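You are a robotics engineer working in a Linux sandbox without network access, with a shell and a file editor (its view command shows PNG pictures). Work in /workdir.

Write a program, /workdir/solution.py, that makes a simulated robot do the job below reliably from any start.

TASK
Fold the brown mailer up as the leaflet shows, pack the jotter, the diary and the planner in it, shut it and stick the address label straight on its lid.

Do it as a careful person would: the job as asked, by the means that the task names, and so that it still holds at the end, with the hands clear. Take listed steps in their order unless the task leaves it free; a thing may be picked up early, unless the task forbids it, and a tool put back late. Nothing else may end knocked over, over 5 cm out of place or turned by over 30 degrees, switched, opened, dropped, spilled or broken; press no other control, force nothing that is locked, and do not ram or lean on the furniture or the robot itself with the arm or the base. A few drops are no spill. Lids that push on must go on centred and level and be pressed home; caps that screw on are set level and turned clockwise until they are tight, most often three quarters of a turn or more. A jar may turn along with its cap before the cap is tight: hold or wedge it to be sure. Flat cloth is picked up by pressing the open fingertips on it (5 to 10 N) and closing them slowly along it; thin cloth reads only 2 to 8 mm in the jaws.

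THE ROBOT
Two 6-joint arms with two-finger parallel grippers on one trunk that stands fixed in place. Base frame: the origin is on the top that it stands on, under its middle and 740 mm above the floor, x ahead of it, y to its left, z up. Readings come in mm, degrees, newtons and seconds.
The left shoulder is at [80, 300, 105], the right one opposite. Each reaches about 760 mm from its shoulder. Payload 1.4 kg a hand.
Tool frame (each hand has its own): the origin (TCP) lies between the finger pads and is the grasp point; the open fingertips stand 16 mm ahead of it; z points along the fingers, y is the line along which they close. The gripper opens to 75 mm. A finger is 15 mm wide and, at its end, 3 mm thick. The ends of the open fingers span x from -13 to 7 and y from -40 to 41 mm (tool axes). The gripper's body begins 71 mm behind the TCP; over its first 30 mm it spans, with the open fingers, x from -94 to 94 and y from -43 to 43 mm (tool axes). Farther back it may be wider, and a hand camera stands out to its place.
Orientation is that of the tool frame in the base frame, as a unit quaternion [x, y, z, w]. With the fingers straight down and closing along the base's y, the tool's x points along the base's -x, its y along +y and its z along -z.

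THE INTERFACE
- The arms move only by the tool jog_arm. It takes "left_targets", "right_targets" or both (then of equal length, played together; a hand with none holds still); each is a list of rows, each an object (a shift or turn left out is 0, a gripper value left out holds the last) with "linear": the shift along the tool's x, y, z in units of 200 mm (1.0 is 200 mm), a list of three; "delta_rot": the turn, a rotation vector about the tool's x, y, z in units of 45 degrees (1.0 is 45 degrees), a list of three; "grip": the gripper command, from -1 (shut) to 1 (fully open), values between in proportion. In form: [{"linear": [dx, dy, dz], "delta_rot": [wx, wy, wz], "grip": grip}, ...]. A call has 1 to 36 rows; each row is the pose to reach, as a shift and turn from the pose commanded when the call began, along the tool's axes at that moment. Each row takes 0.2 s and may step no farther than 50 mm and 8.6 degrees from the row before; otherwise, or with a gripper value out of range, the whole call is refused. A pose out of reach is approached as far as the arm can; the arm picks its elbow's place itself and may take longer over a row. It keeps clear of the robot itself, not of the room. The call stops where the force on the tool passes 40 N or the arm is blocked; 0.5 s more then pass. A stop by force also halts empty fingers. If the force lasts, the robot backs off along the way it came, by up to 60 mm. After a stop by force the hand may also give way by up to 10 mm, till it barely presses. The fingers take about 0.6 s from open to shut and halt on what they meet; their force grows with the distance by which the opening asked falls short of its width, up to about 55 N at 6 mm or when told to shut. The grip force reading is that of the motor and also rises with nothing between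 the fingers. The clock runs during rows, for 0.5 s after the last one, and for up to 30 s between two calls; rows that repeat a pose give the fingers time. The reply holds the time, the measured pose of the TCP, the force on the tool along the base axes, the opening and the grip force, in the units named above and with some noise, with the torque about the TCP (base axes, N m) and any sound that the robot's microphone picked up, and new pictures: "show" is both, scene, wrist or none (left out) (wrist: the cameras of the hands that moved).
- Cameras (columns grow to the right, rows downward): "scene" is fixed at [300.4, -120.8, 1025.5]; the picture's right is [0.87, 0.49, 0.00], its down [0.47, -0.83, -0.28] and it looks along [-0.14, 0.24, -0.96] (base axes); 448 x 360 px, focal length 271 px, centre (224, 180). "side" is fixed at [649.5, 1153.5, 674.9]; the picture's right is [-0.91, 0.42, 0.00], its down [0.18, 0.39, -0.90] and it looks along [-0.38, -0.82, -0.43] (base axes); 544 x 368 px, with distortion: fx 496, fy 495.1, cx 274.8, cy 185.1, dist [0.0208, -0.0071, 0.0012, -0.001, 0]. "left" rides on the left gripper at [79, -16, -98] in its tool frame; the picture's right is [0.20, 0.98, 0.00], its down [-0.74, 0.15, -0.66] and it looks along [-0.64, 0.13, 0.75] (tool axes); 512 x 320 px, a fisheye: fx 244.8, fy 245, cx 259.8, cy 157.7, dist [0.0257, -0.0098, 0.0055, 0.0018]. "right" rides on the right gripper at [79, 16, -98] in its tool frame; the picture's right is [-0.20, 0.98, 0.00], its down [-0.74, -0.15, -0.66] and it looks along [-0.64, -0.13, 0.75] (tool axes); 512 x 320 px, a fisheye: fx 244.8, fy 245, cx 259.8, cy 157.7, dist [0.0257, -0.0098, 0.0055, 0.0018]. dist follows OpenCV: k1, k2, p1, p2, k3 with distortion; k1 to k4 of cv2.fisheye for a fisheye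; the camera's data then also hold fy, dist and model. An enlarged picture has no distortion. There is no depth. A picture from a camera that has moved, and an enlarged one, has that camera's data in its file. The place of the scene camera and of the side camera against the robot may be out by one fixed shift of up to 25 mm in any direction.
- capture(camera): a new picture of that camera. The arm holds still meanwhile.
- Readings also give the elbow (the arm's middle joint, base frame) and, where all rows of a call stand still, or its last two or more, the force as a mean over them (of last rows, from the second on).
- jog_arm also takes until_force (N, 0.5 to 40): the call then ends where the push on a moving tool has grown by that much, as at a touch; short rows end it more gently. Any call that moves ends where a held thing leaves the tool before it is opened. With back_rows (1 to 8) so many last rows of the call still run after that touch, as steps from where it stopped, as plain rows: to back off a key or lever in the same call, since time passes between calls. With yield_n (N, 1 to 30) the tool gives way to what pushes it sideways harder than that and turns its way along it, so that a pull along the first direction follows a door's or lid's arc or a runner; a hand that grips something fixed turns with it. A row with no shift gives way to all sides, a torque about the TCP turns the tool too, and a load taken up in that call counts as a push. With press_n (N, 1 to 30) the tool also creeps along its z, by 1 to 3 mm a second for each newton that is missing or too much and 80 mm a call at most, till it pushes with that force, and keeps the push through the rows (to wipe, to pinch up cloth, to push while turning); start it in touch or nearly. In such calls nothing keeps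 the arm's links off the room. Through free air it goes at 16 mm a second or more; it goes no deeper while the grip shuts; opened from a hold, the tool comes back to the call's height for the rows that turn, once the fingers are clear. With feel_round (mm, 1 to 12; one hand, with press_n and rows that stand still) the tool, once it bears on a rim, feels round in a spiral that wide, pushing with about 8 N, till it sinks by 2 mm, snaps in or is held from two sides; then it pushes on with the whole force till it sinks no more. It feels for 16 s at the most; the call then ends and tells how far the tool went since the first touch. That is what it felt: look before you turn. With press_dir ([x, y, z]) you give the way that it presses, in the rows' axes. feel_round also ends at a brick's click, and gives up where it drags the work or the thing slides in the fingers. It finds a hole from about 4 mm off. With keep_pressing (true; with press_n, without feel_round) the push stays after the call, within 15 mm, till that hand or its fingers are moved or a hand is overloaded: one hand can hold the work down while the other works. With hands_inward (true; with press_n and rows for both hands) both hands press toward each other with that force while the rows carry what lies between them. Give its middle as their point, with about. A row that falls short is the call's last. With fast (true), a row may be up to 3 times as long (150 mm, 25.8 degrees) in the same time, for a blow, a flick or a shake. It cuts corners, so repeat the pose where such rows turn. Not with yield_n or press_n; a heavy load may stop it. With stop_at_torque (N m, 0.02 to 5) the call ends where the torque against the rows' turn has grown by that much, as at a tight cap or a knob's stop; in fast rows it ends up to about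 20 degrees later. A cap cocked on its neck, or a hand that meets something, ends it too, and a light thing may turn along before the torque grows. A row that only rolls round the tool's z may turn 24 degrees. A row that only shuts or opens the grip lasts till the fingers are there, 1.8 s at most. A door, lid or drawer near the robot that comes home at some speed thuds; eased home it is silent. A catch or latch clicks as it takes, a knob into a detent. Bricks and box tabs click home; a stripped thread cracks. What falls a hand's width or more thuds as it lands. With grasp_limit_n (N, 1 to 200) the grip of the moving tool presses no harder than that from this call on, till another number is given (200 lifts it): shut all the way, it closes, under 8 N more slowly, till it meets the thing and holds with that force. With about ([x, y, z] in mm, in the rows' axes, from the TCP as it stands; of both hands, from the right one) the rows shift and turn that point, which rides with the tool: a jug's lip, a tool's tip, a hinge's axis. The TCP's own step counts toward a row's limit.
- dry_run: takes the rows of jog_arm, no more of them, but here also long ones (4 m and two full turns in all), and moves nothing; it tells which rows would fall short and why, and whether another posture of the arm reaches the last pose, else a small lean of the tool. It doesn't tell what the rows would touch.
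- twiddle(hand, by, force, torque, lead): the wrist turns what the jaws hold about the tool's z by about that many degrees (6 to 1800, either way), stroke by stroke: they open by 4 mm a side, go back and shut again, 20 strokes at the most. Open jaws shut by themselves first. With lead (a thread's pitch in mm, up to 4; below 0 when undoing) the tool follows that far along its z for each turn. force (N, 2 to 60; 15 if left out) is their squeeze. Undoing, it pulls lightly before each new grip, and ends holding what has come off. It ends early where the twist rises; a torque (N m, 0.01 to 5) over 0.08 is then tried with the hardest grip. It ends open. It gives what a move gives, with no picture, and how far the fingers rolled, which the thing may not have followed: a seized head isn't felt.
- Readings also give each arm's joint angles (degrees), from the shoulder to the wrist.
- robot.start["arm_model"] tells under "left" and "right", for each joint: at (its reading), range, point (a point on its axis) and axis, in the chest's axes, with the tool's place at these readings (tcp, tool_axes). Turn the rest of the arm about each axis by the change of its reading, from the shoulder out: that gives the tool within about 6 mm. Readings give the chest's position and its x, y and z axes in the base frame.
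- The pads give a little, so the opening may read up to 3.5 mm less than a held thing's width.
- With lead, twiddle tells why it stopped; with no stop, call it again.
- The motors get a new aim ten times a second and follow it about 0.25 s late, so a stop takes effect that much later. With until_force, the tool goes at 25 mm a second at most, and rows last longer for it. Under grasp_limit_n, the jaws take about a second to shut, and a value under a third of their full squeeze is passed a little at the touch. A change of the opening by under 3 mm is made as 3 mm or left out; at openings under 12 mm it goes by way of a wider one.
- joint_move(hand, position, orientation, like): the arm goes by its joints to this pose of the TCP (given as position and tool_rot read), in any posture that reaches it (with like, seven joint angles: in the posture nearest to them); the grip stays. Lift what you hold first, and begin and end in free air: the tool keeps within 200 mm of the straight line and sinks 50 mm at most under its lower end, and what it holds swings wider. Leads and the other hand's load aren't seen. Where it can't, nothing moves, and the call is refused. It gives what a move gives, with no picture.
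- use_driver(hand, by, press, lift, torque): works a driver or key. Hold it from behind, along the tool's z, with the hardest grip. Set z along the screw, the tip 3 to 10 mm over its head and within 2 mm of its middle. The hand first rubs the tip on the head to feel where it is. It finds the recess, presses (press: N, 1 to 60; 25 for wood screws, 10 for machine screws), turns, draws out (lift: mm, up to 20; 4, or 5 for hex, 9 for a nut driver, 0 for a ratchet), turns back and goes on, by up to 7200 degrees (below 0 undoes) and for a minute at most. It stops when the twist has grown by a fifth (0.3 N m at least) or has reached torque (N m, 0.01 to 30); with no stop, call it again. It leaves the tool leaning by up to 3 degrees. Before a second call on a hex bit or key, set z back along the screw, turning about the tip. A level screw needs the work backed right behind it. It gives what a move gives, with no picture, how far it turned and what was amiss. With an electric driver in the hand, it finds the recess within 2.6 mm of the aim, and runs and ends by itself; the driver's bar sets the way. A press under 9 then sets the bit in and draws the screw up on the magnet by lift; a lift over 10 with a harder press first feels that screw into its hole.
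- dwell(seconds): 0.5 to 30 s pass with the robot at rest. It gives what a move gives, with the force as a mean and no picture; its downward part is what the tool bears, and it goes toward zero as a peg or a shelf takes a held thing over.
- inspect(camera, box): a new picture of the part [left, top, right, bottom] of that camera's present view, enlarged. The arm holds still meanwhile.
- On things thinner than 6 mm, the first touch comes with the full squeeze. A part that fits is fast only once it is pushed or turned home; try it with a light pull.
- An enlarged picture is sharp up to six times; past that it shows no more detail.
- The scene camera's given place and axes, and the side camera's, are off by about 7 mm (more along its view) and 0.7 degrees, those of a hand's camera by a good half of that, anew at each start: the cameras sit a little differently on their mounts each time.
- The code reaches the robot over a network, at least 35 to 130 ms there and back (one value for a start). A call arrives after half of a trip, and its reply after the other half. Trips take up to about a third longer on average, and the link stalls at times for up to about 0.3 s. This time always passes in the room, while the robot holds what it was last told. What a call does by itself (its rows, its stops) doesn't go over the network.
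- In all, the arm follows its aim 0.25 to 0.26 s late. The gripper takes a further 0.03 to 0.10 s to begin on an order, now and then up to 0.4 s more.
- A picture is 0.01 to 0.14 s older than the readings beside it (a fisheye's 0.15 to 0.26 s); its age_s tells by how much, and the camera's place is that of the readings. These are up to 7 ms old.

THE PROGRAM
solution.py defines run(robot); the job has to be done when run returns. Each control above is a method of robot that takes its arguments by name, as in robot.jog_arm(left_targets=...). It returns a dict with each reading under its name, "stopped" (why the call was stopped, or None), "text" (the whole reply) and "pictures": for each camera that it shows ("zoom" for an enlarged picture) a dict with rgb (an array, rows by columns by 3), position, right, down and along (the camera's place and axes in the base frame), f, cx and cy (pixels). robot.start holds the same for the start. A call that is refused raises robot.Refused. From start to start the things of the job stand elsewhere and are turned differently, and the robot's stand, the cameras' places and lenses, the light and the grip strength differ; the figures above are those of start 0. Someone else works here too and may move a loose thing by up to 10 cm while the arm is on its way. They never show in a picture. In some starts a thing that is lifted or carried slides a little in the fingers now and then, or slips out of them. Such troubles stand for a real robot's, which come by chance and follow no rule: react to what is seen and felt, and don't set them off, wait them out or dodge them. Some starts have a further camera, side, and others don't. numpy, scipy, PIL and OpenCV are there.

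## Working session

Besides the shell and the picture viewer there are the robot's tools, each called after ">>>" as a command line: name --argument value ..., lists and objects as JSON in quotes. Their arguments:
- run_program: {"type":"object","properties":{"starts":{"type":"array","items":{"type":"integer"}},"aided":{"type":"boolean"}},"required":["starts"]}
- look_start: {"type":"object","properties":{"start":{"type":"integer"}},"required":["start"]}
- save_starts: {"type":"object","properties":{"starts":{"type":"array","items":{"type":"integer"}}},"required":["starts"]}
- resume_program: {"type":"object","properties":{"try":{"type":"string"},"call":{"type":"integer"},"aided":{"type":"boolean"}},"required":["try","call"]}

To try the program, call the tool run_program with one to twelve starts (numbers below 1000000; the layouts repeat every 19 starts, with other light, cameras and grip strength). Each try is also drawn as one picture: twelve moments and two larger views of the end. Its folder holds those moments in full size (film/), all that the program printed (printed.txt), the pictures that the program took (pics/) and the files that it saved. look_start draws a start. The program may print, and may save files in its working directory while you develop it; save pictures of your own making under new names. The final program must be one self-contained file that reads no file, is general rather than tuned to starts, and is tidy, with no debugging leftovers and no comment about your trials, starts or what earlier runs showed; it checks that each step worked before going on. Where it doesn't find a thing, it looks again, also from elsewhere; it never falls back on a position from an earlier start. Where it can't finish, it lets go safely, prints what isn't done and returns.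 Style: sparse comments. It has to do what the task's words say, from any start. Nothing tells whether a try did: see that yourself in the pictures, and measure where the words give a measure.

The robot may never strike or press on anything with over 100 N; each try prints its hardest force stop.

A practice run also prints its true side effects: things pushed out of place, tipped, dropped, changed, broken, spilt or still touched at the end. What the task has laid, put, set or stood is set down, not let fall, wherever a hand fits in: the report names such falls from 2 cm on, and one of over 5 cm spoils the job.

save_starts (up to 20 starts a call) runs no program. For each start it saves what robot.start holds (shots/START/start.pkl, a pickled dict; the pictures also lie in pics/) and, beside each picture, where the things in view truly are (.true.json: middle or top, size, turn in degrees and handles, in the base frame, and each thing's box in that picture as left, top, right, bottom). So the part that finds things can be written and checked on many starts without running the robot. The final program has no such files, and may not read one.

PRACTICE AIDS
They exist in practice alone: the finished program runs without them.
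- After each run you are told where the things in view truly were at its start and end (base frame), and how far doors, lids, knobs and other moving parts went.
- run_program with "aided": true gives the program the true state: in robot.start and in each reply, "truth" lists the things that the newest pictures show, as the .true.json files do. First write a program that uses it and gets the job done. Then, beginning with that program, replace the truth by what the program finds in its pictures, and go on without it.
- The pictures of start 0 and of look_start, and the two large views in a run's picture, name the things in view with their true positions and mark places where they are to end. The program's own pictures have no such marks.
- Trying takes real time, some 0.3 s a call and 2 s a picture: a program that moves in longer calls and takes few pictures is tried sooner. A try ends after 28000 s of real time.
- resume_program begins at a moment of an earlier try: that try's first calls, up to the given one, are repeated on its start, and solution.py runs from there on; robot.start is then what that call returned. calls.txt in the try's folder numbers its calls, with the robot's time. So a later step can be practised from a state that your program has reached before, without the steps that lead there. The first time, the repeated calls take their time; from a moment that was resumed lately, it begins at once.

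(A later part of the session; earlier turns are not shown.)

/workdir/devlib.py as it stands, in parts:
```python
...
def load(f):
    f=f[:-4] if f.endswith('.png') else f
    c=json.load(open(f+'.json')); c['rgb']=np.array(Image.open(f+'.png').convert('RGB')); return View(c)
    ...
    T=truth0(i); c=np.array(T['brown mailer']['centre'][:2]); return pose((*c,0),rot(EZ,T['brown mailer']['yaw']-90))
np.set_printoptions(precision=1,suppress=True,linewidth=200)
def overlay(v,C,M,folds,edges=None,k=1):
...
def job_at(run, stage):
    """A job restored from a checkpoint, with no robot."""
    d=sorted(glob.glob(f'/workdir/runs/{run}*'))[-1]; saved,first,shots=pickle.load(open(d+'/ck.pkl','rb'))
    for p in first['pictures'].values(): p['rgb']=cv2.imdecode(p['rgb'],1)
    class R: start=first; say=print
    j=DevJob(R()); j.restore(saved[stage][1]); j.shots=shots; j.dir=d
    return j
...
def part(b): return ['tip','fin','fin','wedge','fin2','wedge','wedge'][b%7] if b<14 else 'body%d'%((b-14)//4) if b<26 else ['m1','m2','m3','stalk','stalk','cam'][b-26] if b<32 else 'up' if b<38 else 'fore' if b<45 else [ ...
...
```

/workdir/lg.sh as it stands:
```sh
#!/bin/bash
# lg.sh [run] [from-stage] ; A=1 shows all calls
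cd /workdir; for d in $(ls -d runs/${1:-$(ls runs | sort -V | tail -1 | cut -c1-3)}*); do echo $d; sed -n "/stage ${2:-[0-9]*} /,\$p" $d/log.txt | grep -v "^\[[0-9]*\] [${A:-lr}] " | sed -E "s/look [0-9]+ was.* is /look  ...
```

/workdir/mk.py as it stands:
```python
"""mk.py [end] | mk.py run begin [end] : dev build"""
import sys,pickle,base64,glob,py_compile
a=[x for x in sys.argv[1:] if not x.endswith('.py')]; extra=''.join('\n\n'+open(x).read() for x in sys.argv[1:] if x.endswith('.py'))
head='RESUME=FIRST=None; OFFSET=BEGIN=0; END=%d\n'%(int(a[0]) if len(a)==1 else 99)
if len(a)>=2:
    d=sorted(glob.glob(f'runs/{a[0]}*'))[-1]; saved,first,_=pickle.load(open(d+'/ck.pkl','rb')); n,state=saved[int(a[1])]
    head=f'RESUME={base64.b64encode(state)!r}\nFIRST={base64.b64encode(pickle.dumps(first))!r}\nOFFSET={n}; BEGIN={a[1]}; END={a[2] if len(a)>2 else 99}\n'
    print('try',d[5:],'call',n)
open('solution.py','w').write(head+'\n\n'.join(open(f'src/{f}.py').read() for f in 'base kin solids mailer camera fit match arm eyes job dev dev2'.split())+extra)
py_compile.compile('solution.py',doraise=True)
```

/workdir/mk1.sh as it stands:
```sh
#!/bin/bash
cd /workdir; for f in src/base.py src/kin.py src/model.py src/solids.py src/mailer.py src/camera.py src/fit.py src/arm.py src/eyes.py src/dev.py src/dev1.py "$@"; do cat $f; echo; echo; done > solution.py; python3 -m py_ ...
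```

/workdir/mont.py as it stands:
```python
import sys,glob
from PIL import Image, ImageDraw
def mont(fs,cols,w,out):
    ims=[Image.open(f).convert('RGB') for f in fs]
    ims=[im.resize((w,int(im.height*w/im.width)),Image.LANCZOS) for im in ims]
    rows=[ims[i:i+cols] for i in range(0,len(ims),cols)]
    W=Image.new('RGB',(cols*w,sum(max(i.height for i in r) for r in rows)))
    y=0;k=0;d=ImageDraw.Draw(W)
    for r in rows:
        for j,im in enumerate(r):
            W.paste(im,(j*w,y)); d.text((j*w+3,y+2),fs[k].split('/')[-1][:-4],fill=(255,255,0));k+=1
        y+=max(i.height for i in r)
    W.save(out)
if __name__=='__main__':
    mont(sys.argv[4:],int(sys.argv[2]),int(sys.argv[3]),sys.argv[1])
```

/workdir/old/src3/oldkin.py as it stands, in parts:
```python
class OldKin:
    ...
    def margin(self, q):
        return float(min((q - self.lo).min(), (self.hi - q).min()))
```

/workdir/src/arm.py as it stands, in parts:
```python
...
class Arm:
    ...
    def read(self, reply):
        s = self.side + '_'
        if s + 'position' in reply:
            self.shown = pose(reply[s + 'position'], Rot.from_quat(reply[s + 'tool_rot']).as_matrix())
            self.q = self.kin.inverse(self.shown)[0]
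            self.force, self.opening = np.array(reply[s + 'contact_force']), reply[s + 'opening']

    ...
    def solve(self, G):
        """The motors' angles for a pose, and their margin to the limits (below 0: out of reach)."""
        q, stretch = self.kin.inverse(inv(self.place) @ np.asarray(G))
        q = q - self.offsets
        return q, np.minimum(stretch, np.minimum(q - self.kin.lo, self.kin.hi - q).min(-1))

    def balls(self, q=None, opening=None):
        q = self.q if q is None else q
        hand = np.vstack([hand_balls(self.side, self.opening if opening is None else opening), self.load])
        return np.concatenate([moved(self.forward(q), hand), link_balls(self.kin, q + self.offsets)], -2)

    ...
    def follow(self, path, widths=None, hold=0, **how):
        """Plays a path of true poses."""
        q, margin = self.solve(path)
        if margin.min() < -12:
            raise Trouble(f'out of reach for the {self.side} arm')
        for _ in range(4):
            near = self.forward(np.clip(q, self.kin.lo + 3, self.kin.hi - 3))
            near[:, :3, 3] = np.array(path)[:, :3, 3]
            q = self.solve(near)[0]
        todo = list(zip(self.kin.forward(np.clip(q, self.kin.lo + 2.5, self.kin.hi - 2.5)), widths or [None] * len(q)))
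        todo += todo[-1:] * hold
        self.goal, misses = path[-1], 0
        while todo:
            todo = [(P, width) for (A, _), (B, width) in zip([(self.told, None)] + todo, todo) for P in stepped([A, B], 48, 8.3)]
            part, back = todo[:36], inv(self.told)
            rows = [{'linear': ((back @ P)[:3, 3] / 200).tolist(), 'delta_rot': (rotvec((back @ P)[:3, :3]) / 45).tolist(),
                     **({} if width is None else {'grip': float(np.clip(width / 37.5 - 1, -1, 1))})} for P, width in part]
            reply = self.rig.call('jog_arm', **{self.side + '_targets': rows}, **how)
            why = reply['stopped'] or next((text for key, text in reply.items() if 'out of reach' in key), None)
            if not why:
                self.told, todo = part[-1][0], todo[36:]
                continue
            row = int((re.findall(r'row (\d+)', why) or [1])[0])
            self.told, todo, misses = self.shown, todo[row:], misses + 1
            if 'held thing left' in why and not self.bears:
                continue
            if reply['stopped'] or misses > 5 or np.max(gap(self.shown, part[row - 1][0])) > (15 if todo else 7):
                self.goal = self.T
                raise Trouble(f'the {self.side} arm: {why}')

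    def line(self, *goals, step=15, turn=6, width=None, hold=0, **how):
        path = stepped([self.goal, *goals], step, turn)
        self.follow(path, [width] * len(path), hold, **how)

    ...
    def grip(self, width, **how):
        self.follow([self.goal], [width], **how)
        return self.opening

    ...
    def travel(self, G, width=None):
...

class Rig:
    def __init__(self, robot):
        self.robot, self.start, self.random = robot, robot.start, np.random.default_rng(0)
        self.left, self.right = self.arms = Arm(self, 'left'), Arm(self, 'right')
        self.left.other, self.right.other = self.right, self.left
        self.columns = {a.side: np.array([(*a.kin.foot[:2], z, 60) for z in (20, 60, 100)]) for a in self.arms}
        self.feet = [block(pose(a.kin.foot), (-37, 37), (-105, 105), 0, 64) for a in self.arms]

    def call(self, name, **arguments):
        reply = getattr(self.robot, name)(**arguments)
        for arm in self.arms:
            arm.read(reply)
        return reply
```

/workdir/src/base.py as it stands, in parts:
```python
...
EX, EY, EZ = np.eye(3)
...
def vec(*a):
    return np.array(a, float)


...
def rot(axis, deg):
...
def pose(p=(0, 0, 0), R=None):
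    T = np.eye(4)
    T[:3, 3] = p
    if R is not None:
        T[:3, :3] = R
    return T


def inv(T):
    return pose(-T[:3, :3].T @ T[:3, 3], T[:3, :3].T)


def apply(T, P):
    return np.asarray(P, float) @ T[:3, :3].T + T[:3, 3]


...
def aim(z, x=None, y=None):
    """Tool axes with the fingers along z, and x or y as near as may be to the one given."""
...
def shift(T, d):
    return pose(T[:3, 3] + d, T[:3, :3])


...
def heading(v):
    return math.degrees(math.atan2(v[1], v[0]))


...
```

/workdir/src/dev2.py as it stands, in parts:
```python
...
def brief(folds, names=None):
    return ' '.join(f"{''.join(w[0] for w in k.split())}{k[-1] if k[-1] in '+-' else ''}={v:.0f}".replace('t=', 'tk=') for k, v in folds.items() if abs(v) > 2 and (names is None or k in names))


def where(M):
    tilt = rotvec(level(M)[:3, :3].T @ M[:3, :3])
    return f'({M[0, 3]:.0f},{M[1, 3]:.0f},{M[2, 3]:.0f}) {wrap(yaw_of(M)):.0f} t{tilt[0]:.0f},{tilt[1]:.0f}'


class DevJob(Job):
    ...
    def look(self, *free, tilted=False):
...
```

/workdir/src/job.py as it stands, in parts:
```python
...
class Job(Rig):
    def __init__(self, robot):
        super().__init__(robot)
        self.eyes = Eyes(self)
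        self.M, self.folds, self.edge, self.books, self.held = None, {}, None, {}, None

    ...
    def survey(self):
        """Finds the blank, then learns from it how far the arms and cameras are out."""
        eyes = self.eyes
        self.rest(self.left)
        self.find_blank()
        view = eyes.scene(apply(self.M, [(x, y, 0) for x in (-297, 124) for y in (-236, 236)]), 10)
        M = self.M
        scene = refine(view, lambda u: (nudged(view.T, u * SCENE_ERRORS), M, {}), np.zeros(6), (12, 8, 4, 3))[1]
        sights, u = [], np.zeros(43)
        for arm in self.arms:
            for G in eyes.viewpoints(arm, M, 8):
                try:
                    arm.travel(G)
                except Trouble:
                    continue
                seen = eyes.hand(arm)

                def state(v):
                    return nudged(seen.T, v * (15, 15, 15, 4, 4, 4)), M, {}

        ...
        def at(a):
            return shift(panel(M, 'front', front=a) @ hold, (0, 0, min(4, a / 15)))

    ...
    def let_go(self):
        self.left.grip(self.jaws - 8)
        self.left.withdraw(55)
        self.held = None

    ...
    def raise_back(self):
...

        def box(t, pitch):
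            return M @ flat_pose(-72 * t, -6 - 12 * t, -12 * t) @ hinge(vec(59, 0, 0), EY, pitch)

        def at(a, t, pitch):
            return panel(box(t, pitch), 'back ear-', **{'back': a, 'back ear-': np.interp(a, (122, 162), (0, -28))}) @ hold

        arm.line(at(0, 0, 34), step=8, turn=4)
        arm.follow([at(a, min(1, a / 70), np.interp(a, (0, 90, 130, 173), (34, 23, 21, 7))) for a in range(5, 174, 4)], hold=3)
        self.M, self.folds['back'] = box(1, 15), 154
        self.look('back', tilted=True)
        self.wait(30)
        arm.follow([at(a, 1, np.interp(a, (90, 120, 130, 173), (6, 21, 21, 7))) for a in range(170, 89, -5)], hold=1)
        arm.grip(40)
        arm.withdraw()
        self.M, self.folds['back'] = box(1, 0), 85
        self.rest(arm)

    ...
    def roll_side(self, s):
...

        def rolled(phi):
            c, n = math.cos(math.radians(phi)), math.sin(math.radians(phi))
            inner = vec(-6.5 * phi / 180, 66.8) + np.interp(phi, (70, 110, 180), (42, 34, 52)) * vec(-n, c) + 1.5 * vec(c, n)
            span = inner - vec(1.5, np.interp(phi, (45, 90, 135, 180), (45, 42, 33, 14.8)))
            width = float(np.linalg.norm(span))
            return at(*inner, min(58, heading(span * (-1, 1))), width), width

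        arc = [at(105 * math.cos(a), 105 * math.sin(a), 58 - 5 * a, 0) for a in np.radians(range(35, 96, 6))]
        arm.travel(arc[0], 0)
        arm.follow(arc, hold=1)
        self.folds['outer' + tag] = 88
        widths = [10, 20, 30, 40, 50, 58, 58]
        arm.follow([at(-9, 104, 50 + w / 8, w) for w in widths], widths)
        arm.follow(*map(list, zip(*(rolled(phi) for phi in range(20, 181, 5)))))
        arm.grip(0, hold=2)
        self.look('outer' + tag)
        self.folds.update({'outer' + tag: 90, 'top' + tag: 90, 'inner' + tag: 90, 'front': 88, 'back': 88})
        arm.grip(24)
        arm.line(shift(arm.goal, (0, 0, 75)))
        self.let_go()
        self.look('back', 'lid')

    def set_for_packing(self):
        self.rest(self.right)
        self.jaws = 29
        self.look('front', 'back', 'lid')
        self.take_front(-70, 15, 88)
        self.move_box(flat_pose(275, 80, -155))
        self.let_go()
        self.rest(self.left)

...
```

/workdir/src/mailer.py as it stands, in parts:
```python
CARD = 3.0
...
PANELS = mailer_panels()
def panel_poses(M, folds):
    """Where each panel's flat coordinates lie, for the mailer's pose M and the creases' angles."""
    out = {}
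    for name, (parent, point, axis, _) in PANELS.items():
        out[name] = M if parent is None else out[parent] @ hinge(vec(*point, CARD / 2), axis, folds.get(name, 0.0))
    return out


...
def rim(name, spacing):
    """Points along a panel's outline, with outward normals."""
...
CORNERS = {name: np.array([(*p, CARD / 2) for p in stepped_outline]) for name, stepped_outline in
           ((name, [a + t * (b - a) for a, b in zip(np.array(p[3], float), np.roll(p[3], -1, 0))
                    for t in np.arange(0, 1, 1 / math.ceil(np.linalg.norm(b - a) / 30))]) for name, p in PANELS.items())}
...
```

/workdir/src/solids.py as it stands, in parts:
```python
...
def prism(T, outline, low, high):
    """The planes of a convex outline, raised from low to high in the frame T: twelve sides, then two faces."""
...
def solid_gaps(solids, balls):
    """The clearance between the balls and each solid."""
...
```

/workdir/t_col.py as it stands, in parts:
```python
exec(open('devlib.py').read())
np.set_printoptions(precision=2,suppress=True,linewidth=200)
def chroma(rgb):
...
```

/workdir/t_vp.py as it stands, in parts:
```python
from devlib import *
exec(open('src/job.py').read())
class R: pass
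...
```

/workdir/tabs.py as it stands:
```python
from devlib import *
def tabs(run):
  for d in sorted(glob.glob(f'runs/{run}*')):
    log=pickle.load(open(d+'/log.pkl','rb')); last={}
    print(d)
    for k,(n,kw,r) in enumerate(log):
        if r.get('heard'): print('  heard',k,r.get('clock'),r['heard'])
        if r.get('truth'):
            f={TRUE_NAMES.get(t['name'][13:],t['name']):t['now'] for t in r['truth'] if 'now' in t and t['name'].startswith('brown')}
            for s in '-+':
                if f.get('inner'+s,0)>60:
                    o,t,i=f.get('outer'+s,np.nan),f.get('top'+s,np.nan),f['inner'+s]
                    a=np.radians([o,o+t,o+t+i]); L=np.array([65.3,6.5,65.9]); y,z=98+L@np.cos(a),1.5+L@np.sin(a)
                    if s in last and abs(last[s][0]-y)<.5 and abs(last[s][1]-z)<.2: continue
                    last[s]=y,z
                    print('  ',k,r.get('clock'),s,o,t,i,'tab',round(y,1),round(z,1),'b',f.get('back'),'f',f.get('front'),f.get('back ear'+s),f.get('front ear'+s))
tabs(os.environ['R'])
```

```bash
cd /workdir
cat > /tmp/a.py <<'E'
from devlib import *
for run,k,idx in (('071',6,1),):
    j=job_at(run,k); log=pickle.load(open(j.dir+'/log.pkl','rb'))
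    sh=[s for s in j.shots if s['stage'].startswith('raise_back')][1]
    off=sh['n']-1-114
    for n,kw,r in log[:off+1]:
        for a in j.arms: a.read(r)
    M,f=sh['M'],sh['folds']; P=panel_poses(M,f); b=j.right.balls()[:32]
    print(run,where(M),brief(f),sh['names'], j.right.q)
    for n in PANELS:
        S=[prism(P[n],PANELS[n][3],0,3)]
        g=np.array([solid_gaps(S,b[i:i+1])[0] for i in range(32)])
        if g.min()<12: print('  ',n,round(g.min()),part(int(g.argmin())),int(g.argmin()))
    print('  table',(b[:,2]-b[:,3]).min().round(), 'lowest', {n:round(apply(P[n],CORNERS[n])[:,2].min()) for n in PANELS if apply(P[n],CORNERS[n])[:,2].min()<8})
    for a in ('lid','wing-','wing+','back ear-','back ear+'):
        for c in ('front','front ear-','front ear+','outer-','outer+'):
            for x,y in ((a,c),(c,a)):
              pts=np.c_[apply(P[y],np.array(rim(y,3)[0])+(0,0,1.5)),np.full(len(rim(y,3)[0]),1.5)]
              g=solid_gaps([prism(P[x],PANELS[x][3],0,3)],pts)[0]
              if g<8: print('  ',x,y,round(g,1))
    H=inv(P['back ear-'])@j.right.T; print(H.round(2))
    print(pose((-103, -133, CARD / 2), aim(rot(EZ, 67) @ EX, x=EX)).round(2))
E
sed -i 's/precision=1/precision=2/' devlib.py; python3 - < /tmp/a.py;  sed -i 's/precision=2/precision=1/' devlib.py; python3 mont.py v/a.png 1 800 $(ls runs/071_start13/pics/*zoom.png | sed -n 2p)
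```

```text
071 (286,137,26) -7 t1,24 o+=4 f=89 b=146 fe+=-17 o-=6 fe-=-8 be-=-16 l=-9 ['back ear-', 'outer-', 'top-', 'inner-', 'wing-', 'front ear-', 'back', 'lid', 'front', 'tuck'] [ 31.75  16.65 136.5  -18.14  27.18  52.94]
   back ear- -11 fin 1
   wing- 1 wedge 6
   outer- 7 tip 7
   top- 12 fin2 11
   inner- 3 body2 22
  table 37.0 lowest {'base': 1, 'front': 1, 'front ear+': 2, 'outer+': 4, 'front ear-': 0, 'outer-': 1, 'top-': 8}
   back ear- outer- -0.4
   outer- back ear- -0.4
   back ear+ outer+ -1.0
   outer+ back ear+ -2.9
[[   0.92   -0.05    0.39  -92.78]
 [  -0.39    0.01    0.92 -133.97]
 [  -0.05   -1.     -0.01    5.63]
 [   0.      0.      0.      1.  ]]
[[   0.92    0.      0.39 -103.  ]
 [  -0.39    0.      0.92 -133.  ]
 [   0.     -1.      0.      1.5 ]
 [   0.      0.      0.      1.  ]]
```

```bash
cd /workdir && python3 mk.py 065_start13 11 12 exp/r1.py
```

```text
try 065_start13 call 188
```

>>> resume_program --try "065_start13" --call 188 --aided true

```text
start 13: the program ran to its end; ended at 567 s after 27 calls; force stops 0; side effects: order front is still touched; picture: runs/073_start13/film.png
truly, at the start (base frame, mm): brown mailer middle [225.0, 146.0, 2.0], turned 63.0 degrees; jotter middle [309.0, -163.0, 8.0], turned 114.0 degrees; brown mailer inside top [222.0, 148.0, 3.0], turned 63.0 degrees; diary middle [193.0, -162.0, 8.0], turned 112.0 degrees; planner middle [48.0, -132.0, 8.0], turned 107.0 degrees; address label middle [215.0, 479.0, 75.0], turned 105.0 degrees; brown mailer right inner wall middle [316.0, 327.0, 2.0], turned to 0.0 degrees (shut 90.0, open 0.0); brown mailer right front ear middle [360.0, 214.0, 2.0], turned to -0.0 degrees (shut 90.0, open 0.0); brown mailer right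 wall top middle [300.0, 295.0, 2.0], turned to 0.0 degrees (shut 90.0, open 0.0); brown mailer right outer wall middle [284.0, 263.0, 2.0], turned to -0.0 degrees (shut 90.0, open 0.0); spare roller middle [258.0, -350.0, 17.0], turned 90.0 degrees; brown mailer right back ear middle [199.0, 295.0, 2.0], turned to 0.0 degrees (shut 90.0, open 0.0); brown mailer front wall middle [307.0, 105.0, 2.0], turned to 0.0 degrees (shut 90.0, open 0.0); worn roller middle [198.0, -500.0, 99.0], turned 90.0 degrees; nylon spacer middle [198.0, -500.0, 76.0], turned 90.0 degrees; rubber roller middle [198.0, -500.0, 53.0], turned 90.0 degrees
truly, at the end (base frame, mm): brown mailer middle [262.0, 154.0, 2.0], turned 55.0 degrees; jotter middle [347.0, -247.0, 8.0], turned 180.0 degrees; brown mailer inside top [259.0, 157.0, 3.0], turned 55.0 degrees; diary middle [348.0, -348.0, 8.0], turned -1.0 degrees; planner middle [348.0, -444.0, 8.0], turned -1.0 degrees; address label middle [215.0, 479.0, 75.0], turned 105.0 degrees; brown mailer left wall top middle [208.0, 76.0, 67.0], turned to 80.4 degrees (shut 90.0, open 0.0); brown mailer right front ear middle [384.0, 217.0, 33.0], turned to -12.8 degrees (shut 90.0, open 0.0); brown mailer left inner wall middle [210.0, 79.0, 36.0], turned to 98.9 degrees (shut 90.0, open 0.0); brown mailer left outer wall middle [206.0, 73.0, 34.0], turned to 89.6 degrees (shut 90.0, open 0.0); brown mailer left front ear middle [235.0, 58.0, 33.0], turned to 89.5 degrees (shut 90.0, open 0.0); brown mailer front wall middle [311.0, 121.0, 34.0], turned to 90.1 degrees (shut 90.0, open 0.0); brown mailer left lid wing middle [140.0, 104.0, 124.0], turned to 1.3 degrees (shut 90.0, open 0.0); brown mailer left back ear middle [180.0, 95.0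, 34.0], turned to 89.5 degrees (shut 90.0, open 0.0); brown mailer right outer wall middle [337.0, 262.0, 2.0], turned to 0.2 degrees (shut 90.0, open 0.0); brown mailer right wall top middle [357.0, 292.0, 2.0], turned to 1.0 degrees (shut 90.0, open 0.0)
truly, parts that move: brown mailer right inner wall turns from 90 (shut) to 0 (open) degrees: 0 at the start, 0 to 1.2 on the way, 1.1 at the end; brown mailer right front ear turns from 90 (shut) to 0 (open) degrees: -0 at the start, -12.8 to -0 on the way, -12.8 at the end; brown mailer right wall top turns from 90 (shut) to 0 (open) degrees: 0 at the start, 0 to 1.1 on the way, 1 at the end; brown mailer right outer wall turns from 90 (shut) to 0 (open) degrees: -0 at the start, -0 to 0.2 on the way, 0.2 at the end; brown mailer right back ear turns from 90 (shut) to 0 (open) degrees: 0 at the start, -8.6 to 0 on the way, -8.6 at the end; brown mailer front wall turns from 90 (shut) to 0 (open) degrees: 0 at the start, 0 to 90.1 on the way, 90.1 at the end; brown mailer back wall turns from 90 (shut) to 0 (open) degrees: 81 at the start, 81 to 87.8 on the way, 87.8 at the end; brown mailer right lid wing turns from 90 (shut) to 0 (open) degrees: 0.5 at the start, 0.5 to 0.5 on the way, 0.5 at the end
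```

```bash
cd /workdir && A=x ./lg.sh 073 11 | tail -22 | sed -E 's/\(.*\) -3. t[-0-9,]+ //; s/l=-.//g' | cut -c1-130;  R=073 python3 - < tabs.py | head -20
```

```text
[194] r 544.6 [211, 56, 93] e [1, 5, 10] 2 F [0, 0, 2] o 53.4 
[195] r 548.4 [221, 79, 72] e [-3, 4, 5] 2 F [-1, -4, 2] o 50.2 
[196] # look f=90 b=81 o-=91 fe-=110 be-=96 t-=72  i-=15
[197] r 551.1 [225, 82, 60] e [-1, 4, 4] 1 F [2, 3, 3] o 44.2 
[198] # look f=90 b=83 fe-=100 be-=95 t-=82  i-=38
[199] r 553.3 [224, 81, 47] e [-1, 4, 3] 1 F [0, -2, 3] o 30.4 
[200] # look f=90 b=84 fe-=96 be-=93 t-=85 i-=66
[201] r 555.5 [217, 73, 44] e [-2, 4, 6] 1 F [1, 2, 8] o 10.2 
[202] # look f=90 b=84 t-=69 i-=109
[203] r 556.6 [217, 72, 43] e [-2, 4, 6] 1 F [1, 2, 10] o 8.6 
[204] # look f=90 b=84 t-=71 i-=109
[205] r 558.2 [218, 72, 43] e [-1, 4, 6] 1 F [0, 2, 10] o 9.0 
[206] # look f=90 b=84 t-=71 i-=109
[207] r 559.8 [217, 72, 41] e [-2, 3, 10] 2 F [1, 2, 18] o 9.3 
[208] # look f=90 b=84 t-=76 i-=104
[209] ! 561.8 [216, 73, 36] e [-3, 4, 11] 1 F [1, 0, 17] o 9.3 {'heard': 'click, click'}
[210] # look f=90 b=88 t-=81 i-=99
[211] r 563.4 [216, 72, 31] e [-3, 4, 12] 2 F [0, -1, 18] o 9.3 
[212] # look f=90 b=88 t-=81 i-=99
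[213] r 564.6 [217, 69, 23] e [-2, 0, 4] 1 F [0, 0, 2] o 24.3 
[214] r 566.4 [217, 70, 108] e [-2, 1, 1] 0 F [-1, -2, -2] o 24.3 
[215] # look f=90 b=88 t-=80  i-=99
runs/073_start13
   11 553.3 - 90.2 84.7 65.8 tab 59.0 9.9 b 83.5 f 90.0 92.9 95.8
   13 555.5 - 89.9 69.4 109.1 tab 90.2 3.2 b 83.8 f 90.1 89.6 89.6
   15 556.6 - 89.9 70.9 109.2 tab 92.0 3.0 b 83.8 f 90.1 89.6 89.6
   19 559.8 - 89.8 75.7 104.6 tab 92.0 2.5 b 83.8 f 90.1 89.5 89.6
  heard 21 561.8 click, click
   21 561.8 - 89.7 81.1 99.2 tab 91.9 1.9 b 87.5 f 90.1 89.5 89.5
   25 564.6 - 89.6 80.4 98.9 tab 90.8 2.0 b 87.8 f 90.1 89.5 89.5
```

```bash
cd /workdir && python3 - <<'E'
s=open('src/job.py').read()
s=s.replace("np.interp(a, (0, 90, 130, 173), (34, 23, 21, 7))) for a in range(5, 174, 4)], hold=3)","np.interp(a, (0, 90), (34, 22))) for a in range(5, 166, 4)], hold=3)")
s=s.replace("np.interp(a, (122, 162), (0, -28))","np.interp(a, (122, 165), (0, -36))")
s=s.replace("self.M, self.folds['back'] = box(1, 15), 154","self.M, self.folds['back'] = box(1, 31), 146")
s=s.replace("np.interp(a, (90, 120, 130, 173), (6, 21, 21, 7))) for a in range(170, 89, -5)]","np.interp(a, (90, 120), (6, 22))) for a in range(160, 89, -5)]")
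a=s.index("        def rolled(phi):")
b=s.index("    def set_for_packing")
s=s[:a]+'''        def rolled(phi):
            c, n = math.cos(math.radians(phi)), math.sin(math.radians(phi))
            inner = vec(-6.5 * phi / 180, 66.8) + np.interp(phi, (40, 150), (30, 44)) * vec(-n, c) + 1.5 * vec(c, n)
            span = inner - vec(1.5, np.interp(phi, (45, 90, 135, 180), (45, 42, 33, 22.8)))
            width = float(np.linalg.norm(span))
            return at(*inner, min(58, heading(span * (-1, 1))), width), width

        arc = [at(105 * math.cos(a), 105 * math.sin(a), 58 - 5 * a, 0) for a in np.radians(range(35, 96, 6))]
        arm.travel(arc[0], 0)
        arm.follow(arc, hold=1)
        self.folds['outer' + tag], self.heard = 88, ''
        widths = [10, 20, 30, 40, 50, 52, 52]
        arm.follow([at(-9, 104 - w / 8, 50 + w / 8, w) for w in widths], widths)
        for first, squeeze in ((20, 12), (165, 17), (145, 12), (165, 20)):
            arm.follow(*zip(*map(rolled, range(first, 181, 5))), grasp_limit_n=200)
            arm.grip(0)
            arm.grip(0, grasp_limit_n=squeeze, hold=3)
            with suppress(Trouble):
                arm.line(shift(arm.goal, (0, 0, -18)), step=2, hold=1)
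            arm.grip(20, grasp_limit_n=200)
            if 'click' in self.heard:
                break
        self.folds.update({'outer' + tag: 90, 'top' + tag: 80, 'inner' + tag: 99, 'front': 89, 'back': 88})
        arm.line(shift(arm.goal, (0, 0, 88)))
        self.let_go()
        self.look('back', 'lid')

'''+s[b:]
open('src/job.py','w').write(s)
s=open('src/arm.py').read()
s=s.replace("        for arm in self.arms:\n            arm.read(reply)\n","        self.heard += reply.get('heard') or ''\n        for arm in self.arms:\n            arm.read(reply)\n")
s=s.replace("class Rig:\n    def __init__(self, robot):\n","class Rig:\n    heard = ''\n\n    def __init__(self, robot):\n")
s=s.replace("        q, margin = self.solve(path)\n        if margin.min() < -12","        q, margin = self.solve(path)\n        if margin.min() < -12")
open('src/arm.py','w').write(s)
E
python3 mk.py
```

```text
(no output)
```

>>> run_program --starts '[8,15]' --aided true

```text
start 8: the program ran to its end; ended at 269 s after 143 calls; force stops 0; side effects: none; picture: runs/074_start8/film.png
truly, at the start (base frame, mm): brown mailer middle [193.0, 184.0, 2.0], turned 98.0 degrees; jotter middle [260.0, -97.0, 8.0], turned 101.0 degrees; brown mailer inside top [189.0, 184.0, 3.0], turned 98.0 degrees; diary middle [144.0, -147.0, 8.0], turned 116.0 degrees; planner middle [15.0, -160.0, 8.0], turned 57.0 degrees; address label middle [156.0, 511.0, 75.0], turned 91.0 degrees; brown mailer right front ear middle [265.0, 317.0, 2.0], turned to -0.0 degrees (shut 90.0, open 0.0); brown mailer front wall middle [283.0, 197.0, 2.0], turned to 0.0 degrees (shut 90.0, open 0.0); spare roller middle [208.0, -300.0, 17.0], turned 90.0 degrees; brown mailer right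 outer wall middle [175.0, 314.0, 2.0], turned to -0.0 degrees (shut 90.0, open 0.0); brown mailer right wall top middle [170.0, 350.0, 2.0], turned to 0.0 degrees (shut 90.0, open 0.0); brown mailer left front ear middle [299.0, 77.0, 2.0], turned to -0.0 degrees (shut 90.0, open 0.0); brown mailer right inner wall middle [165.0, 385.0, 2.0], turned to 0.0 degrees (shut 90.0, open 0.0); nylon spacer middle [148.0, -450.0, 122.0], turned 90.0 degrees; worn roller middle [148.0, -450.0, 99.0], turned 90.0 degrees; nylon spacer middle [148.0, -450.0, 76.0], turned 90.0 degrees
truly, at the end (base frame, mm): brown mailer middle [193.0, 184.0, 2.0], turned 98.0 degrees; jotter middle [299.0, -250.0, 8.0], turned 0.0 degrees; brown mailer inside top [189.0, 184.0, 3.0], turned 98.0 degrees; diary middle [298.0, -351.0, 8.0], turned 178.0 degrees; planner middle [203.0, -49.0, 11.0], turned 44.0 degrees; address label middle [156.0, 511.0, 75.0], turned 91.0 degrees; brown mailer left inner wall middle [221.0, -16.0, 2.0], turned to -0.0 degrees (shut 90.0, open 0.0); brown mailer left wall top middle [216.0, 19.0, 2.0], turned to -0.0 degrees (shut 90.0, open 0.0); brown mailer left outer wall middle [211.0, 55.0, 2.0], turned to 0.0 degrees (shut 90.0, open 0.0); brown mailer left back ear middle [120.0, 52.0, 2.0], turned to 0.0 degrees (shut 90.0, open 0.0); brown mailer left front ear middle [299.0, 77.0, 2.0], turned to -0.0 degrees (shut 90.0, open 0.0); brown mailer left lid wing middle [28.0, 49.0, 2.0], turned to 0.0 degrees (shut 90.0, open 0.0); spare roller middle [208.0, -300.0, 17.0], turned 90.0 degrees; brown mailer back wall middle [102.0, 172.0, 2.0], turned to 0.0 degrees (shut 90.0, open 0.0); brown mailer front wall middle [283.0, 197.0, 2.0], turned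 to -0.0 degrees (shut 90.0, open 0.0); brown mailer lid middle [13.0, 159.0, 2.0], turned to -0.0 degrees (shut 90.0, open 0.0)
truly, parts that move: brown mailer right front ear turns from 90 (shut) to 0 (open) degrees: -0 at the start, -0 to -0 on the way, -0 at the end; brown mailer front wall turns from 90 (shut) to 0 (open) degrees: 0 at the start, 0 to 0 on the way, -0 at the end; brown mailer right outer wall turns from 90 (shut) to 0 (open) degrees: -0 at the start, -0 to -0 on the way, -0 at the end; brown mailer right wall top turns from 90 (shut) to 0 (open) degrees: 0 at the start, 0 to 0 on the way, 0 at the end; brown mailer left front ear turns from 90 (shut) to 0 (open) degrees: -0 at the start, -0 to -0 on the way, -0 at the end; brown mailer right inner wall turns from 90 (shut) to 0 (open) degrees: 0 at the start, 0 to 0 on the way, 0 at the end; brown mailer left inner wall turns from 90 (shut) to 0 (open) degrees: 0 at the start, 0 to 0 on the way, -0 at the end; brown mailer left wall top turns from 90 (shut) to 0 (open) degrees: 0 at the start, 0 to 0 on the way, -0 at the end
EXC

start 15: the program ran to its end; ended at 1467 s after 529 calls; force stops 0; side effects: none; picture: runs/074_start15/film.png
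truly, at the start (base frame, mm): brown mailer middle [234.0, 311.0, 2.0], turned 71.0 degrees; jotter middle [272.0, -33.0, 8.0], turned 70.0 degrees; brown mailer inside top [230.0, 312.0, 3.0], turned 71.0 degrees; diary middle [130.0, -33.0, 8.0], turned 72.0 degrees; planner middle [22.0, 116.0, 8.0], turned 82.0 degrees; address label middle [121.0, 635.0, 75.0], turned 101.0 degrees; brown mailer front wall middle [320.0, 282.0, 2.0], turned to 0.0 degrees (shut 90.0, open 0.0); brown mailer right front ear middle [358.0, 397.0, 2.0], turned to -0.0 degrees (shut 90.0, open 0.0); brown mailer left front ear middle [280.0, 167.0, 2.0], turned to -0.0 degrees (shut 90.0, open 0.0); brown mailer right outer wall middle [276.0, 435.0, 2.0], turned to -0.0 degrees (shut 90.0, open 0.0); brown mailer right wall top middle [287.0, 469.0, 2.0], turned to 0.0 degrees (shut 90.0, open 0.0); spare roller middle [208.0, -200.0, 17.0], turned 90.0 degrees; rubber roller middle [148.0, -350.0, 145.0], turned 90.0 degrees; worn roller middle [148.0, -350.0, 99.0], turned 90.0 degrees; brown mailer right inner wall middle [299.0, 502.0, 2.0], turned to 0.0 degrees (shut 90.0, open 0.0); brown mailer left outer wall middle [192.0, 187.0, 2.0], turned to -0.0 degrees (shut 90.0, open 0.0)
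truly, at the end (base frame, mm): brown mailer middle [231.0, 96.0, 2.0], turned 150.0 degrees; jotter middle [229.0, 103.0, 11.0], turned 63.0 degrees; brown mailer inside top [229.0, 92.0, 3.0], turned 150.0 degrees; diary middle [237.0, 98.0, 26.0], turned 62.0 degrees; planner middle [230.0, 100.0, 42.0], turned 62.0 degrees; address label middle [237.0, 99.0, 66.0], turned -36.0 degrees; brown mailer right wall top middle [149.0, 144.0, 67.0], turned to 82.5 degrees (shut 90.0, open 0.0); brown mailer lid middle [231.0, 95.0, 64.0], turned to 91.3 degrees (shut 90.0, open 0.0); brown mailer right lid wing middle [160.0, 136.0, 41.0], turned to 103.0 degrees (shut 90.0, open 0.0); brown mailer right inner wall middle [152.0, 142.0, 35.0], turned to 96.8 degrees (shut 90.0, open 0.0); brown mailer right back ear middle [133.0, 116.0, 32.0], turned to 89.5 degrees (shut 90.0, open 0.0); brown mailer right outer wall middle [146.0, 145.0, 34.0], turned to 89.6 degrees (shut 90.0, open 0.0); brown mailer back wall middle [202.0, 45.0, 34.0], turned to 91.0 degrees (shut 90.0, open 0.0); brown mailer right front ear middle [165.0, 172.0, 33.0], turned to 89.5 degrees (shut 90.0, open 0.0); brown mailer tuck flap middle [259.0, 144.0, 33.0], turned to 88.2 degrees (shut 90.0, open 0.0); brown mailer front wall middle [261.0, 147.0, 34.0], turned to 89.4 degrees (shut 90.0, open 0.0)
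truly, parts that move: brown mailer front wall turns from 90 (shut) to 0 (open) degrees: 0 at the start, 0 to 148.6 on the way, 89.4 at the end; brown mailer right front ear turns from 90 (shut) to 0 (open) degrees: -0 at the start, -28.7 to 164.5 on the way, 89.5 at the end; brown mailer left front ear turns from 90 (shut) to 0 (open) degrees: -0 at the start, -28.7 to 165.1 on the way, 89.5 at the end; brown mailer right outer wall turns from 90 (shut) to 0 (open) degrees: -0 at the start, -0 to 90.6 on the way, 89.6 at the end; brown mailer right wall top turns from 90 (shut) to 0 (open) degrees: 0 at the start, -0.1 to 82.5 on the way, 82.5 at the end; brown mailer right inner wall turns from 90 (shut) to 0 (open) degrees: 0 at the start, 0 to 110.3 on the way, 96.8 at the end; brown mailer left outer wall turns from 90 (shut) to 0 (open) degrees: -0 at the start, -0 to 91.5 on the way, 89.7 at the end; brown mailer right back ear turns from 90 (shut) to 0 (open) degrees: 0 at the start, -13.5 to 166.5 on the way, 89.5 at the end
EXC
```

```bash
cd /workdir; ./lg.sh 074_start8 1 | tail -32 | cut -c1-150; N=200 ./lg.sh 074_start15 18 | sed -E 's/t-=8.|t\+=8.|i-=9.|i\+=9.//g' | cut -c1-130
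```

```text
runs/074_start8
[45] #### stage 1 clear_table
[46] # find jotter 0.73 (1,-1,0) 0 t0,0
[47] # find diary 0.76 (1,-2,0) 1 t0,0
[48] # find planner 0.61 (5,-3,0) 0 t0,0
[50] # sight jotter 0.86 [-1.5, 2.5] (-1,2,0) 0 t0,0
[60] # sight diary 0.87 [0.0, 4.0] (1,2,0) 1 t0,0
[76] # sight planner 0.78 [-4.0, 0.0] (0,-3,0) 0 t0,0
[78] ! 167.6 [84, -128, 27] e [0, 1, 8] 1 F [-1, 1, 1] o 75.0 {'right ': "row 5 (row 5: MEET the robot's body; short by 6.0 mm and 0.0 degrees)"}
[81] # find planner 0.17 False
[83] # find planner 0.59 (6,-3,0) 0 t0,0
[85] # sight planner 0.79 [-6.5, 0.0] (-0,-3,0) 0 t0,0
[87] ! 186.8 [81, -129, 30] e [-1, 0, 11] 1 F [0, 1, 0] o 75.0 {'right ': "row 5 (row 5: MEET the robot's body; short by 10.0 mm and 0.0 degrees)"}
[90] # find planner 0.17 False
[92] # find planner 0.59 (6,-3,0) 0 t0,0
[102] # sight planner 0.79 [-6.5, -4.0] (-2,-5,0) 0 t0,0
[113] # sight planner 0.73 [0.0, -2.5] (-0,-7,0) -2 t0,0
[124] # sight planner 0.74 [1.5, -1.5] (0,-8,0) -2 t0,0
[134] # sight planner 0.74 [0.0, -1.5] (-1,-9,0) 0 t0,0
[143] # Traceback (most recent call last):
  File "solution.py", line 1830, in run
    step(*args)
    ~~~~^^^^^^^
  File "solution.py", line 1119, in clear_table
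    self.park(name)
    ~~~~~~~~~^^^^^^
  File "solution.py", line 1113, in park
    raise Trouble(f'the {name} cannot be moved')
<run_path>.Trouble: the planner cannot be moved

runs/074_start15
[266] #### stage 18 set_for_packing
[268] # look (271,147,0) 169 t-0,-0 f=90 b=91   l=-4
[277] #### stage 19 pack['jotter', 0]
[278] # look (274,78,-0) -156 t0,-0   f=90 b=91 l=-4
[281] # sight jotter 0.78 [-1.5, -1.5] (-1,-6,0) -0 t0,0
[291] # packed jotter 0.73 (0,2,0) -2 t0,0
[291] #### stage 20 pack['diary', 1]
[293] # look (274,82,0) -160 t-0,0   f=89 b=90 l=-7
[298] # sight diary 0.70 [0.0, -4.0] (2,4,0) 179 t0,0
[307] # packed diary 0.53 (3,8,0) 0 t0,0
[307] #### stage 21 pack['planner', 2]
[309] # look (275,82,0) -161 t-0,-0   f=89 b=89 l=-7
[313] # sight planner 0.70 [0.0, 4.0] (1,-4,0) 180 t0,0
[315] # sight planner 0.72 [1.5, 1.5] (-0,-6,0) 180 t0,0
[324] # look (275,82,0) -161 t0,-0   f=89 b=89 l=-7
[328] # sight planner 0.71 [-1.5, -1.5] (2,-3,0) 180 t0,0
[330] # sight planner 0.71 [0.0, 1.5] (2,-4,0) 180 t0,0
[341] # look (275,82,0) -161 t0,-0   f=89 b=89 l=-7
[345] # sight planner 0.71 [-1.5, 0.0] (3,-4,0) 179 t0,0
[347] # sight planner 0.71 [1.5, 0.0] (1,-4,0) 179 t0,0
[357] # look (275,82,0) -161 t0,-0   f=89 b=89 l=-7
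[360] # sight planner 0.71 [-1.5, 0.0] (2,-4,0) 179 t0,0
[362] # sight planner 0.71 [0.0, 0.0] (2,-4,0) 179 t0,0
[373] # look (275,82,0) -161 t0,-0   f=89 b=89 l=-7
[376] # sight planner 0.71 [-1.5, 0.0] (2,-4,0) 179 t0,0
[378] # sight planner 0.71 [0.0, 0.0] (2,-4,0) 179 t0,0
[388] # look (275,82,0) -161 t0,-0   f=89 b=89 l=-7
[391] # sight planner 0.71 [-4.0, 0.0] (2,-3,0) 179 t0,0
[401] # packed planner 0.83 (-1,-0,0) 0 t0,0
[401] #### stage 22 fold_tuck
[403] # look (275,82,0) -161 t-0,-0   f=89 b=89 l=-7
[414] # look (272,151,0) 152 t0,-0 f=89 b=90   l=-6
[420] # look (279,150,0) 153 t-0,-0  f=88 b=87   l=-13 tk=127
[424] #### stage 23 fold_wing[1]
[430] # look (279,149,0) 153 t-0,-0 f=89 b=90   l=-3 tk=76
[438] # look (280,142,0) 136 t-0,0   f=88 b=90  
[444] # look (279,142,1) 136 t0,2   f=90 b=91   l=2 w+=51
[445] ! 1205.8 [270, 48, 121] e [-3, 0, -1] 1 F [0, -1, 1] o 6.1 {'stopped': 'stopped in row 25 (right hand): the held thing left 
[447] # look (280,142,0) 136 t0,-0   f=88 b=91 l=-3 tk=86 w+=172
[451] # look (280,142,0) 136 t-0,-0   f=88 b=91   l=-4 w+=104
[451] #### stage 24 fold_wing[-1]
[459] # look (276,148,0) 9 t0,-0   f=89 b=91  
[465] # look (276,148,2) 9 t0,3   f=91 b=91   l=5 w-=46
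[468] # look (276,149,0) 9 t0,-0 f=89 b=90   l=-3 w-=172 tk=76
[472] # look (275,149,0) 9 t-0,-0   f=89 b=90   w-=104
[472] #### stage 25 set_for_closing
[478] #### stage 26 shut
[479] # look (284,148,0) 23 t-0,-0   f=89 b=90   l=-3
[484] # look (284,148,0) 23 t0,0   b=90  l=-3 w-=104 tk=76 w+=103
[486] # look (284,148,0) 23 t-0,0   f=89 b=91  l=12 w-=103 tk=111 w+=103
[487] ! 1352.9 [295, 160, 137] e [-18, -12, 38] 24 F [-2, 0, 2] o 40.3 {'stopped': 'stopped in row 10 (left hand): the held thing 
[489] # look (282,147,0) 23 t-0,0   f=90 b=91  l=67 w-=103 tk=115 w+=103
[491] # look (280,146,0) 23 t-0,-0   f=90 b=91  l=78 w-=103 tk=113 w+=103
[493] # look (279,146,0) 23 t-0,-0   f=89 b=91 l=91 w-=103 tk=88 w+=103
[496] # look (279,145,0) 23 t-0,0   f=89 b=91 l=91 w-=103 tk=88 w+=103
[498] # look (279,145,0) 23 t-0,-0   f=89 b=91  l=91 w-=103 tk=88 w+=103
[500] # look (279,145,0) 23 t-0,-0   f=89 b=91  l=91 w-=103 tk=88 w+=103
[500] #### stage 27 turn_box
[501] # label 0.79 (1,0,0) -0 t0,0
[502] # look (279,145,0) 23 t-0,-0   f=89 b=91  l=91 w-=103 tk=88 w+=103
[502] # turn 33 13.4 -77.5
[507] # look (228,99,0) 60 t0,0   f=90 b=91 l=91 tk=88 w+=103
[507] # turn 0 20.0 20.0
[507] #### stage 28 pick_label
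[510] # label close 0.53 (7,3,0) 6 t0,0
[515] #### stage 29 lay_label
[516] # look (228,99,1) 60 t0,0 b=91   l=91 w-=103
[529] # le "solution.py", line 1761, in call
    r = super().call(name, **kw)
  File "solution.py", line 790, in call
    reply = getattr(self.robot, name)(**arguments)
  File "solution.py", line 1674, in call
    r = getattr(self.r, name)(**kw)
           ~~~~~~~~~~~~^^
Refused: the controller broke the call off; the robot may have moved
```

View /workdir/runs/074_start15/film.png

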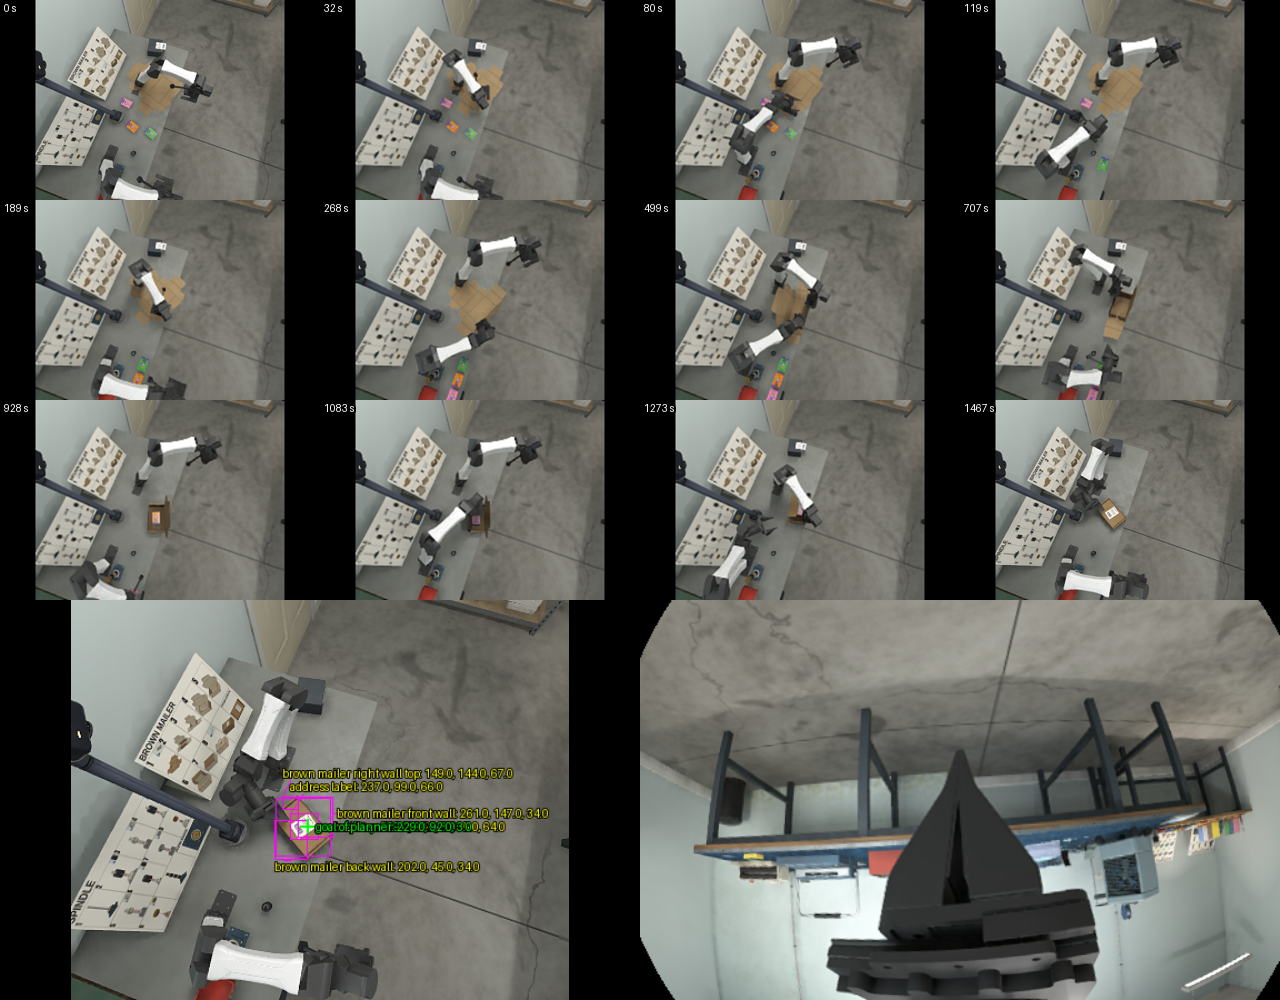

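```bash
cd /workdir && stat -c '%y %n' runs/074*/film.png runs/074*/log.txt runs/074_start15/pics/*zoom.png | awk '{print substr($2,1,8), $4}' | awk 'NR<=4 || NR%12==0'; A=x ./lg.sh 074_start15 28 | head -26 | cut -c1-150; tail -4 runs/074_start15/calls.txt | cut -c1-300; A=x N=200 ./lg.sh 074_start15 21 | sed -n 8,19p | cut -c1-170
```

```text
00:00:00 runs/074_start15/film.png
00:00:00 runs/074_start8/film.png
19:19:15 runs/074_start15/log.txt
18:50:51 runs/074_start8/log.txt
00:00:00 runs/074_start15/pics/121_zoom.png
00:00:00 runs/074_start15/pics/206_zoom.png
00:00:00 runs/074_start15/pics/265_zoom.png
00:00:00 runs/074_start15/pics/322_zoom.png
00:00:00 runs/074_start15/pics/489_zoom.png
00:00:00 runs/074_start15/pics/545_zoom.png
runs/074_start15
[507] #### stage 28 pick_label
[508] l 1411.3 [197, 210, 110] e [-1, 0, -1] 0 F [0, 0, -1] o 23.9 
[509] l 1417.5 [149, 617, 146] e [0, 0, 0] 0 F [-3, -2, -1] o 23.9 
[510] # label close 0.53 (7,3,0) 6 t0,0
[511] l 1419.9 [164, 591, 95] e [0, 0, 0] 0 F [0, 2, -2] o 23.9 
[512] l 1421.8 [156, 624, 76] e [-1, 0, 0] 0 F [0, -2, 2] o 23.9 
[513] l 1422.8 [156, 624, 76] e [-1, 0, 0] 0 F [1, -1, 0] o 0.4 
[514] l 1424.9 [157, 624, 96] e [0, 0, -1] 1 F [0, 0, -2] o 0.4 
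[515] l 1427.7 [176, 630, 146] e [0, 0, -1] 1 F [0, 0, -4] o 0.4 
[515] #### stage 29 lay_label
[516] # look (228,99,1) 60 t0,0 b=91 t-=80 i-=99 l=91 w-=103
[517] l 1435.7 [322, 177, 137] e [127, 95, 13] 36 F [1, -2, 0] o 0.4 
[518] l 1440.1 [194, 82, 125] e [-1, -1, 1] 0 F [0, 2, -1] o 0.4 
[519] l 1441.2 [196, 83, 125] e [1, 1, 1] 0 F [-2, -1, 0] o 0.4 
[520] l 1444.2 [195, 82, 81] e [0, 0, 2] 0 F [0, 0, 3] o 0.4 
[521] r 1445.5 [499, -271, 189] e [-1, -1, -1] 0 F [-1, 0, -1] o 0.0 
[522] r 1451.2 [244, 87, 118] e [0, 0, -1] 0 F [-2, -3, -2] o 0.0 
[523] r 1453.2 [244, 98, 82] e [0, 0, 1] 0 F [2, 2, 2] o 0.0 
[524] r 1455.0 [244, 98, 82] e [0, 0, 0] 0 F [0, -3, 5] o 0.0 
[525] l 1456.5 [195, 83, 83] e [0, 1, 1] 0 F [1, 1, 1] o 12.2 
[526] l 1459.4 [171, 99, 82] e [0, -1, 0] 0 F [2, -1, -2] o 12.2 
[527] l 1460.6 [171, 100, 121] e [0, 1, -1] 0 F [1, 0, -1] o 12.2 
[528] r 1461.7 [245, 99, 105] e [1, 1, -5] 0 F [-2, -5, -2] o 0.0 
[529] # le "solution.py", line 1761, in call
    r = super().call(name, **kw)
525 1456.5 s jog_arm
526 1459.4 s jog_arm
527 1460.6 s jog_arm
528 1461.7 s jog_arm
[313] # sight planner 0.70 [0.0, 4.0] (1,-4,0) 180 t0,0
[314] r 884.7 [296, -432, 79] e [1, 0, 0] 0 F [0, 0, -1] o 74.9 
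[315] # sight planner 0.72 [1.5, 1.5] (-0,-6,0) 180 t0,0
[316] r 885.8 [296, -430, 65] e [0, 0, 1] 0 F [-1, 0, 1] o 74.9 
[317] r 887.5 [296, -429, 20] e [0, 0, 1] 0 F [1, 0, 1] o 74.9 
[318] r 889.1 [296, -430, 19] e [0, 0, 1] 0 F [1, 0, 0] o 53.2 
[319] r 891.5 [294, -434, 64] e [-1, 1, 0] 0 F [2, 0, 0] o 53.2 
[320] r 893.1 [294, -435, 20] e [-1, 1, 1] 0 F [0, 0, 0] o 53.2 
[321] r 894.1 [294, -434, 19] e [-1, 1, 0] 0 F [-1, 0, -1] o 60.0 
[322] r 895.5 [295, -435, 64] e [0, 0, 0] 0 F [0, 0, -2] o 60.0 
[323] r 904.3 [500, -270, 191] e [0, 0, 1] 0 F [6, 0, 2] o 60.0 
[324] # look (275,82,0) -161 t0,-0 i+=97 t+=82 f=89 b=89 l=-7
```

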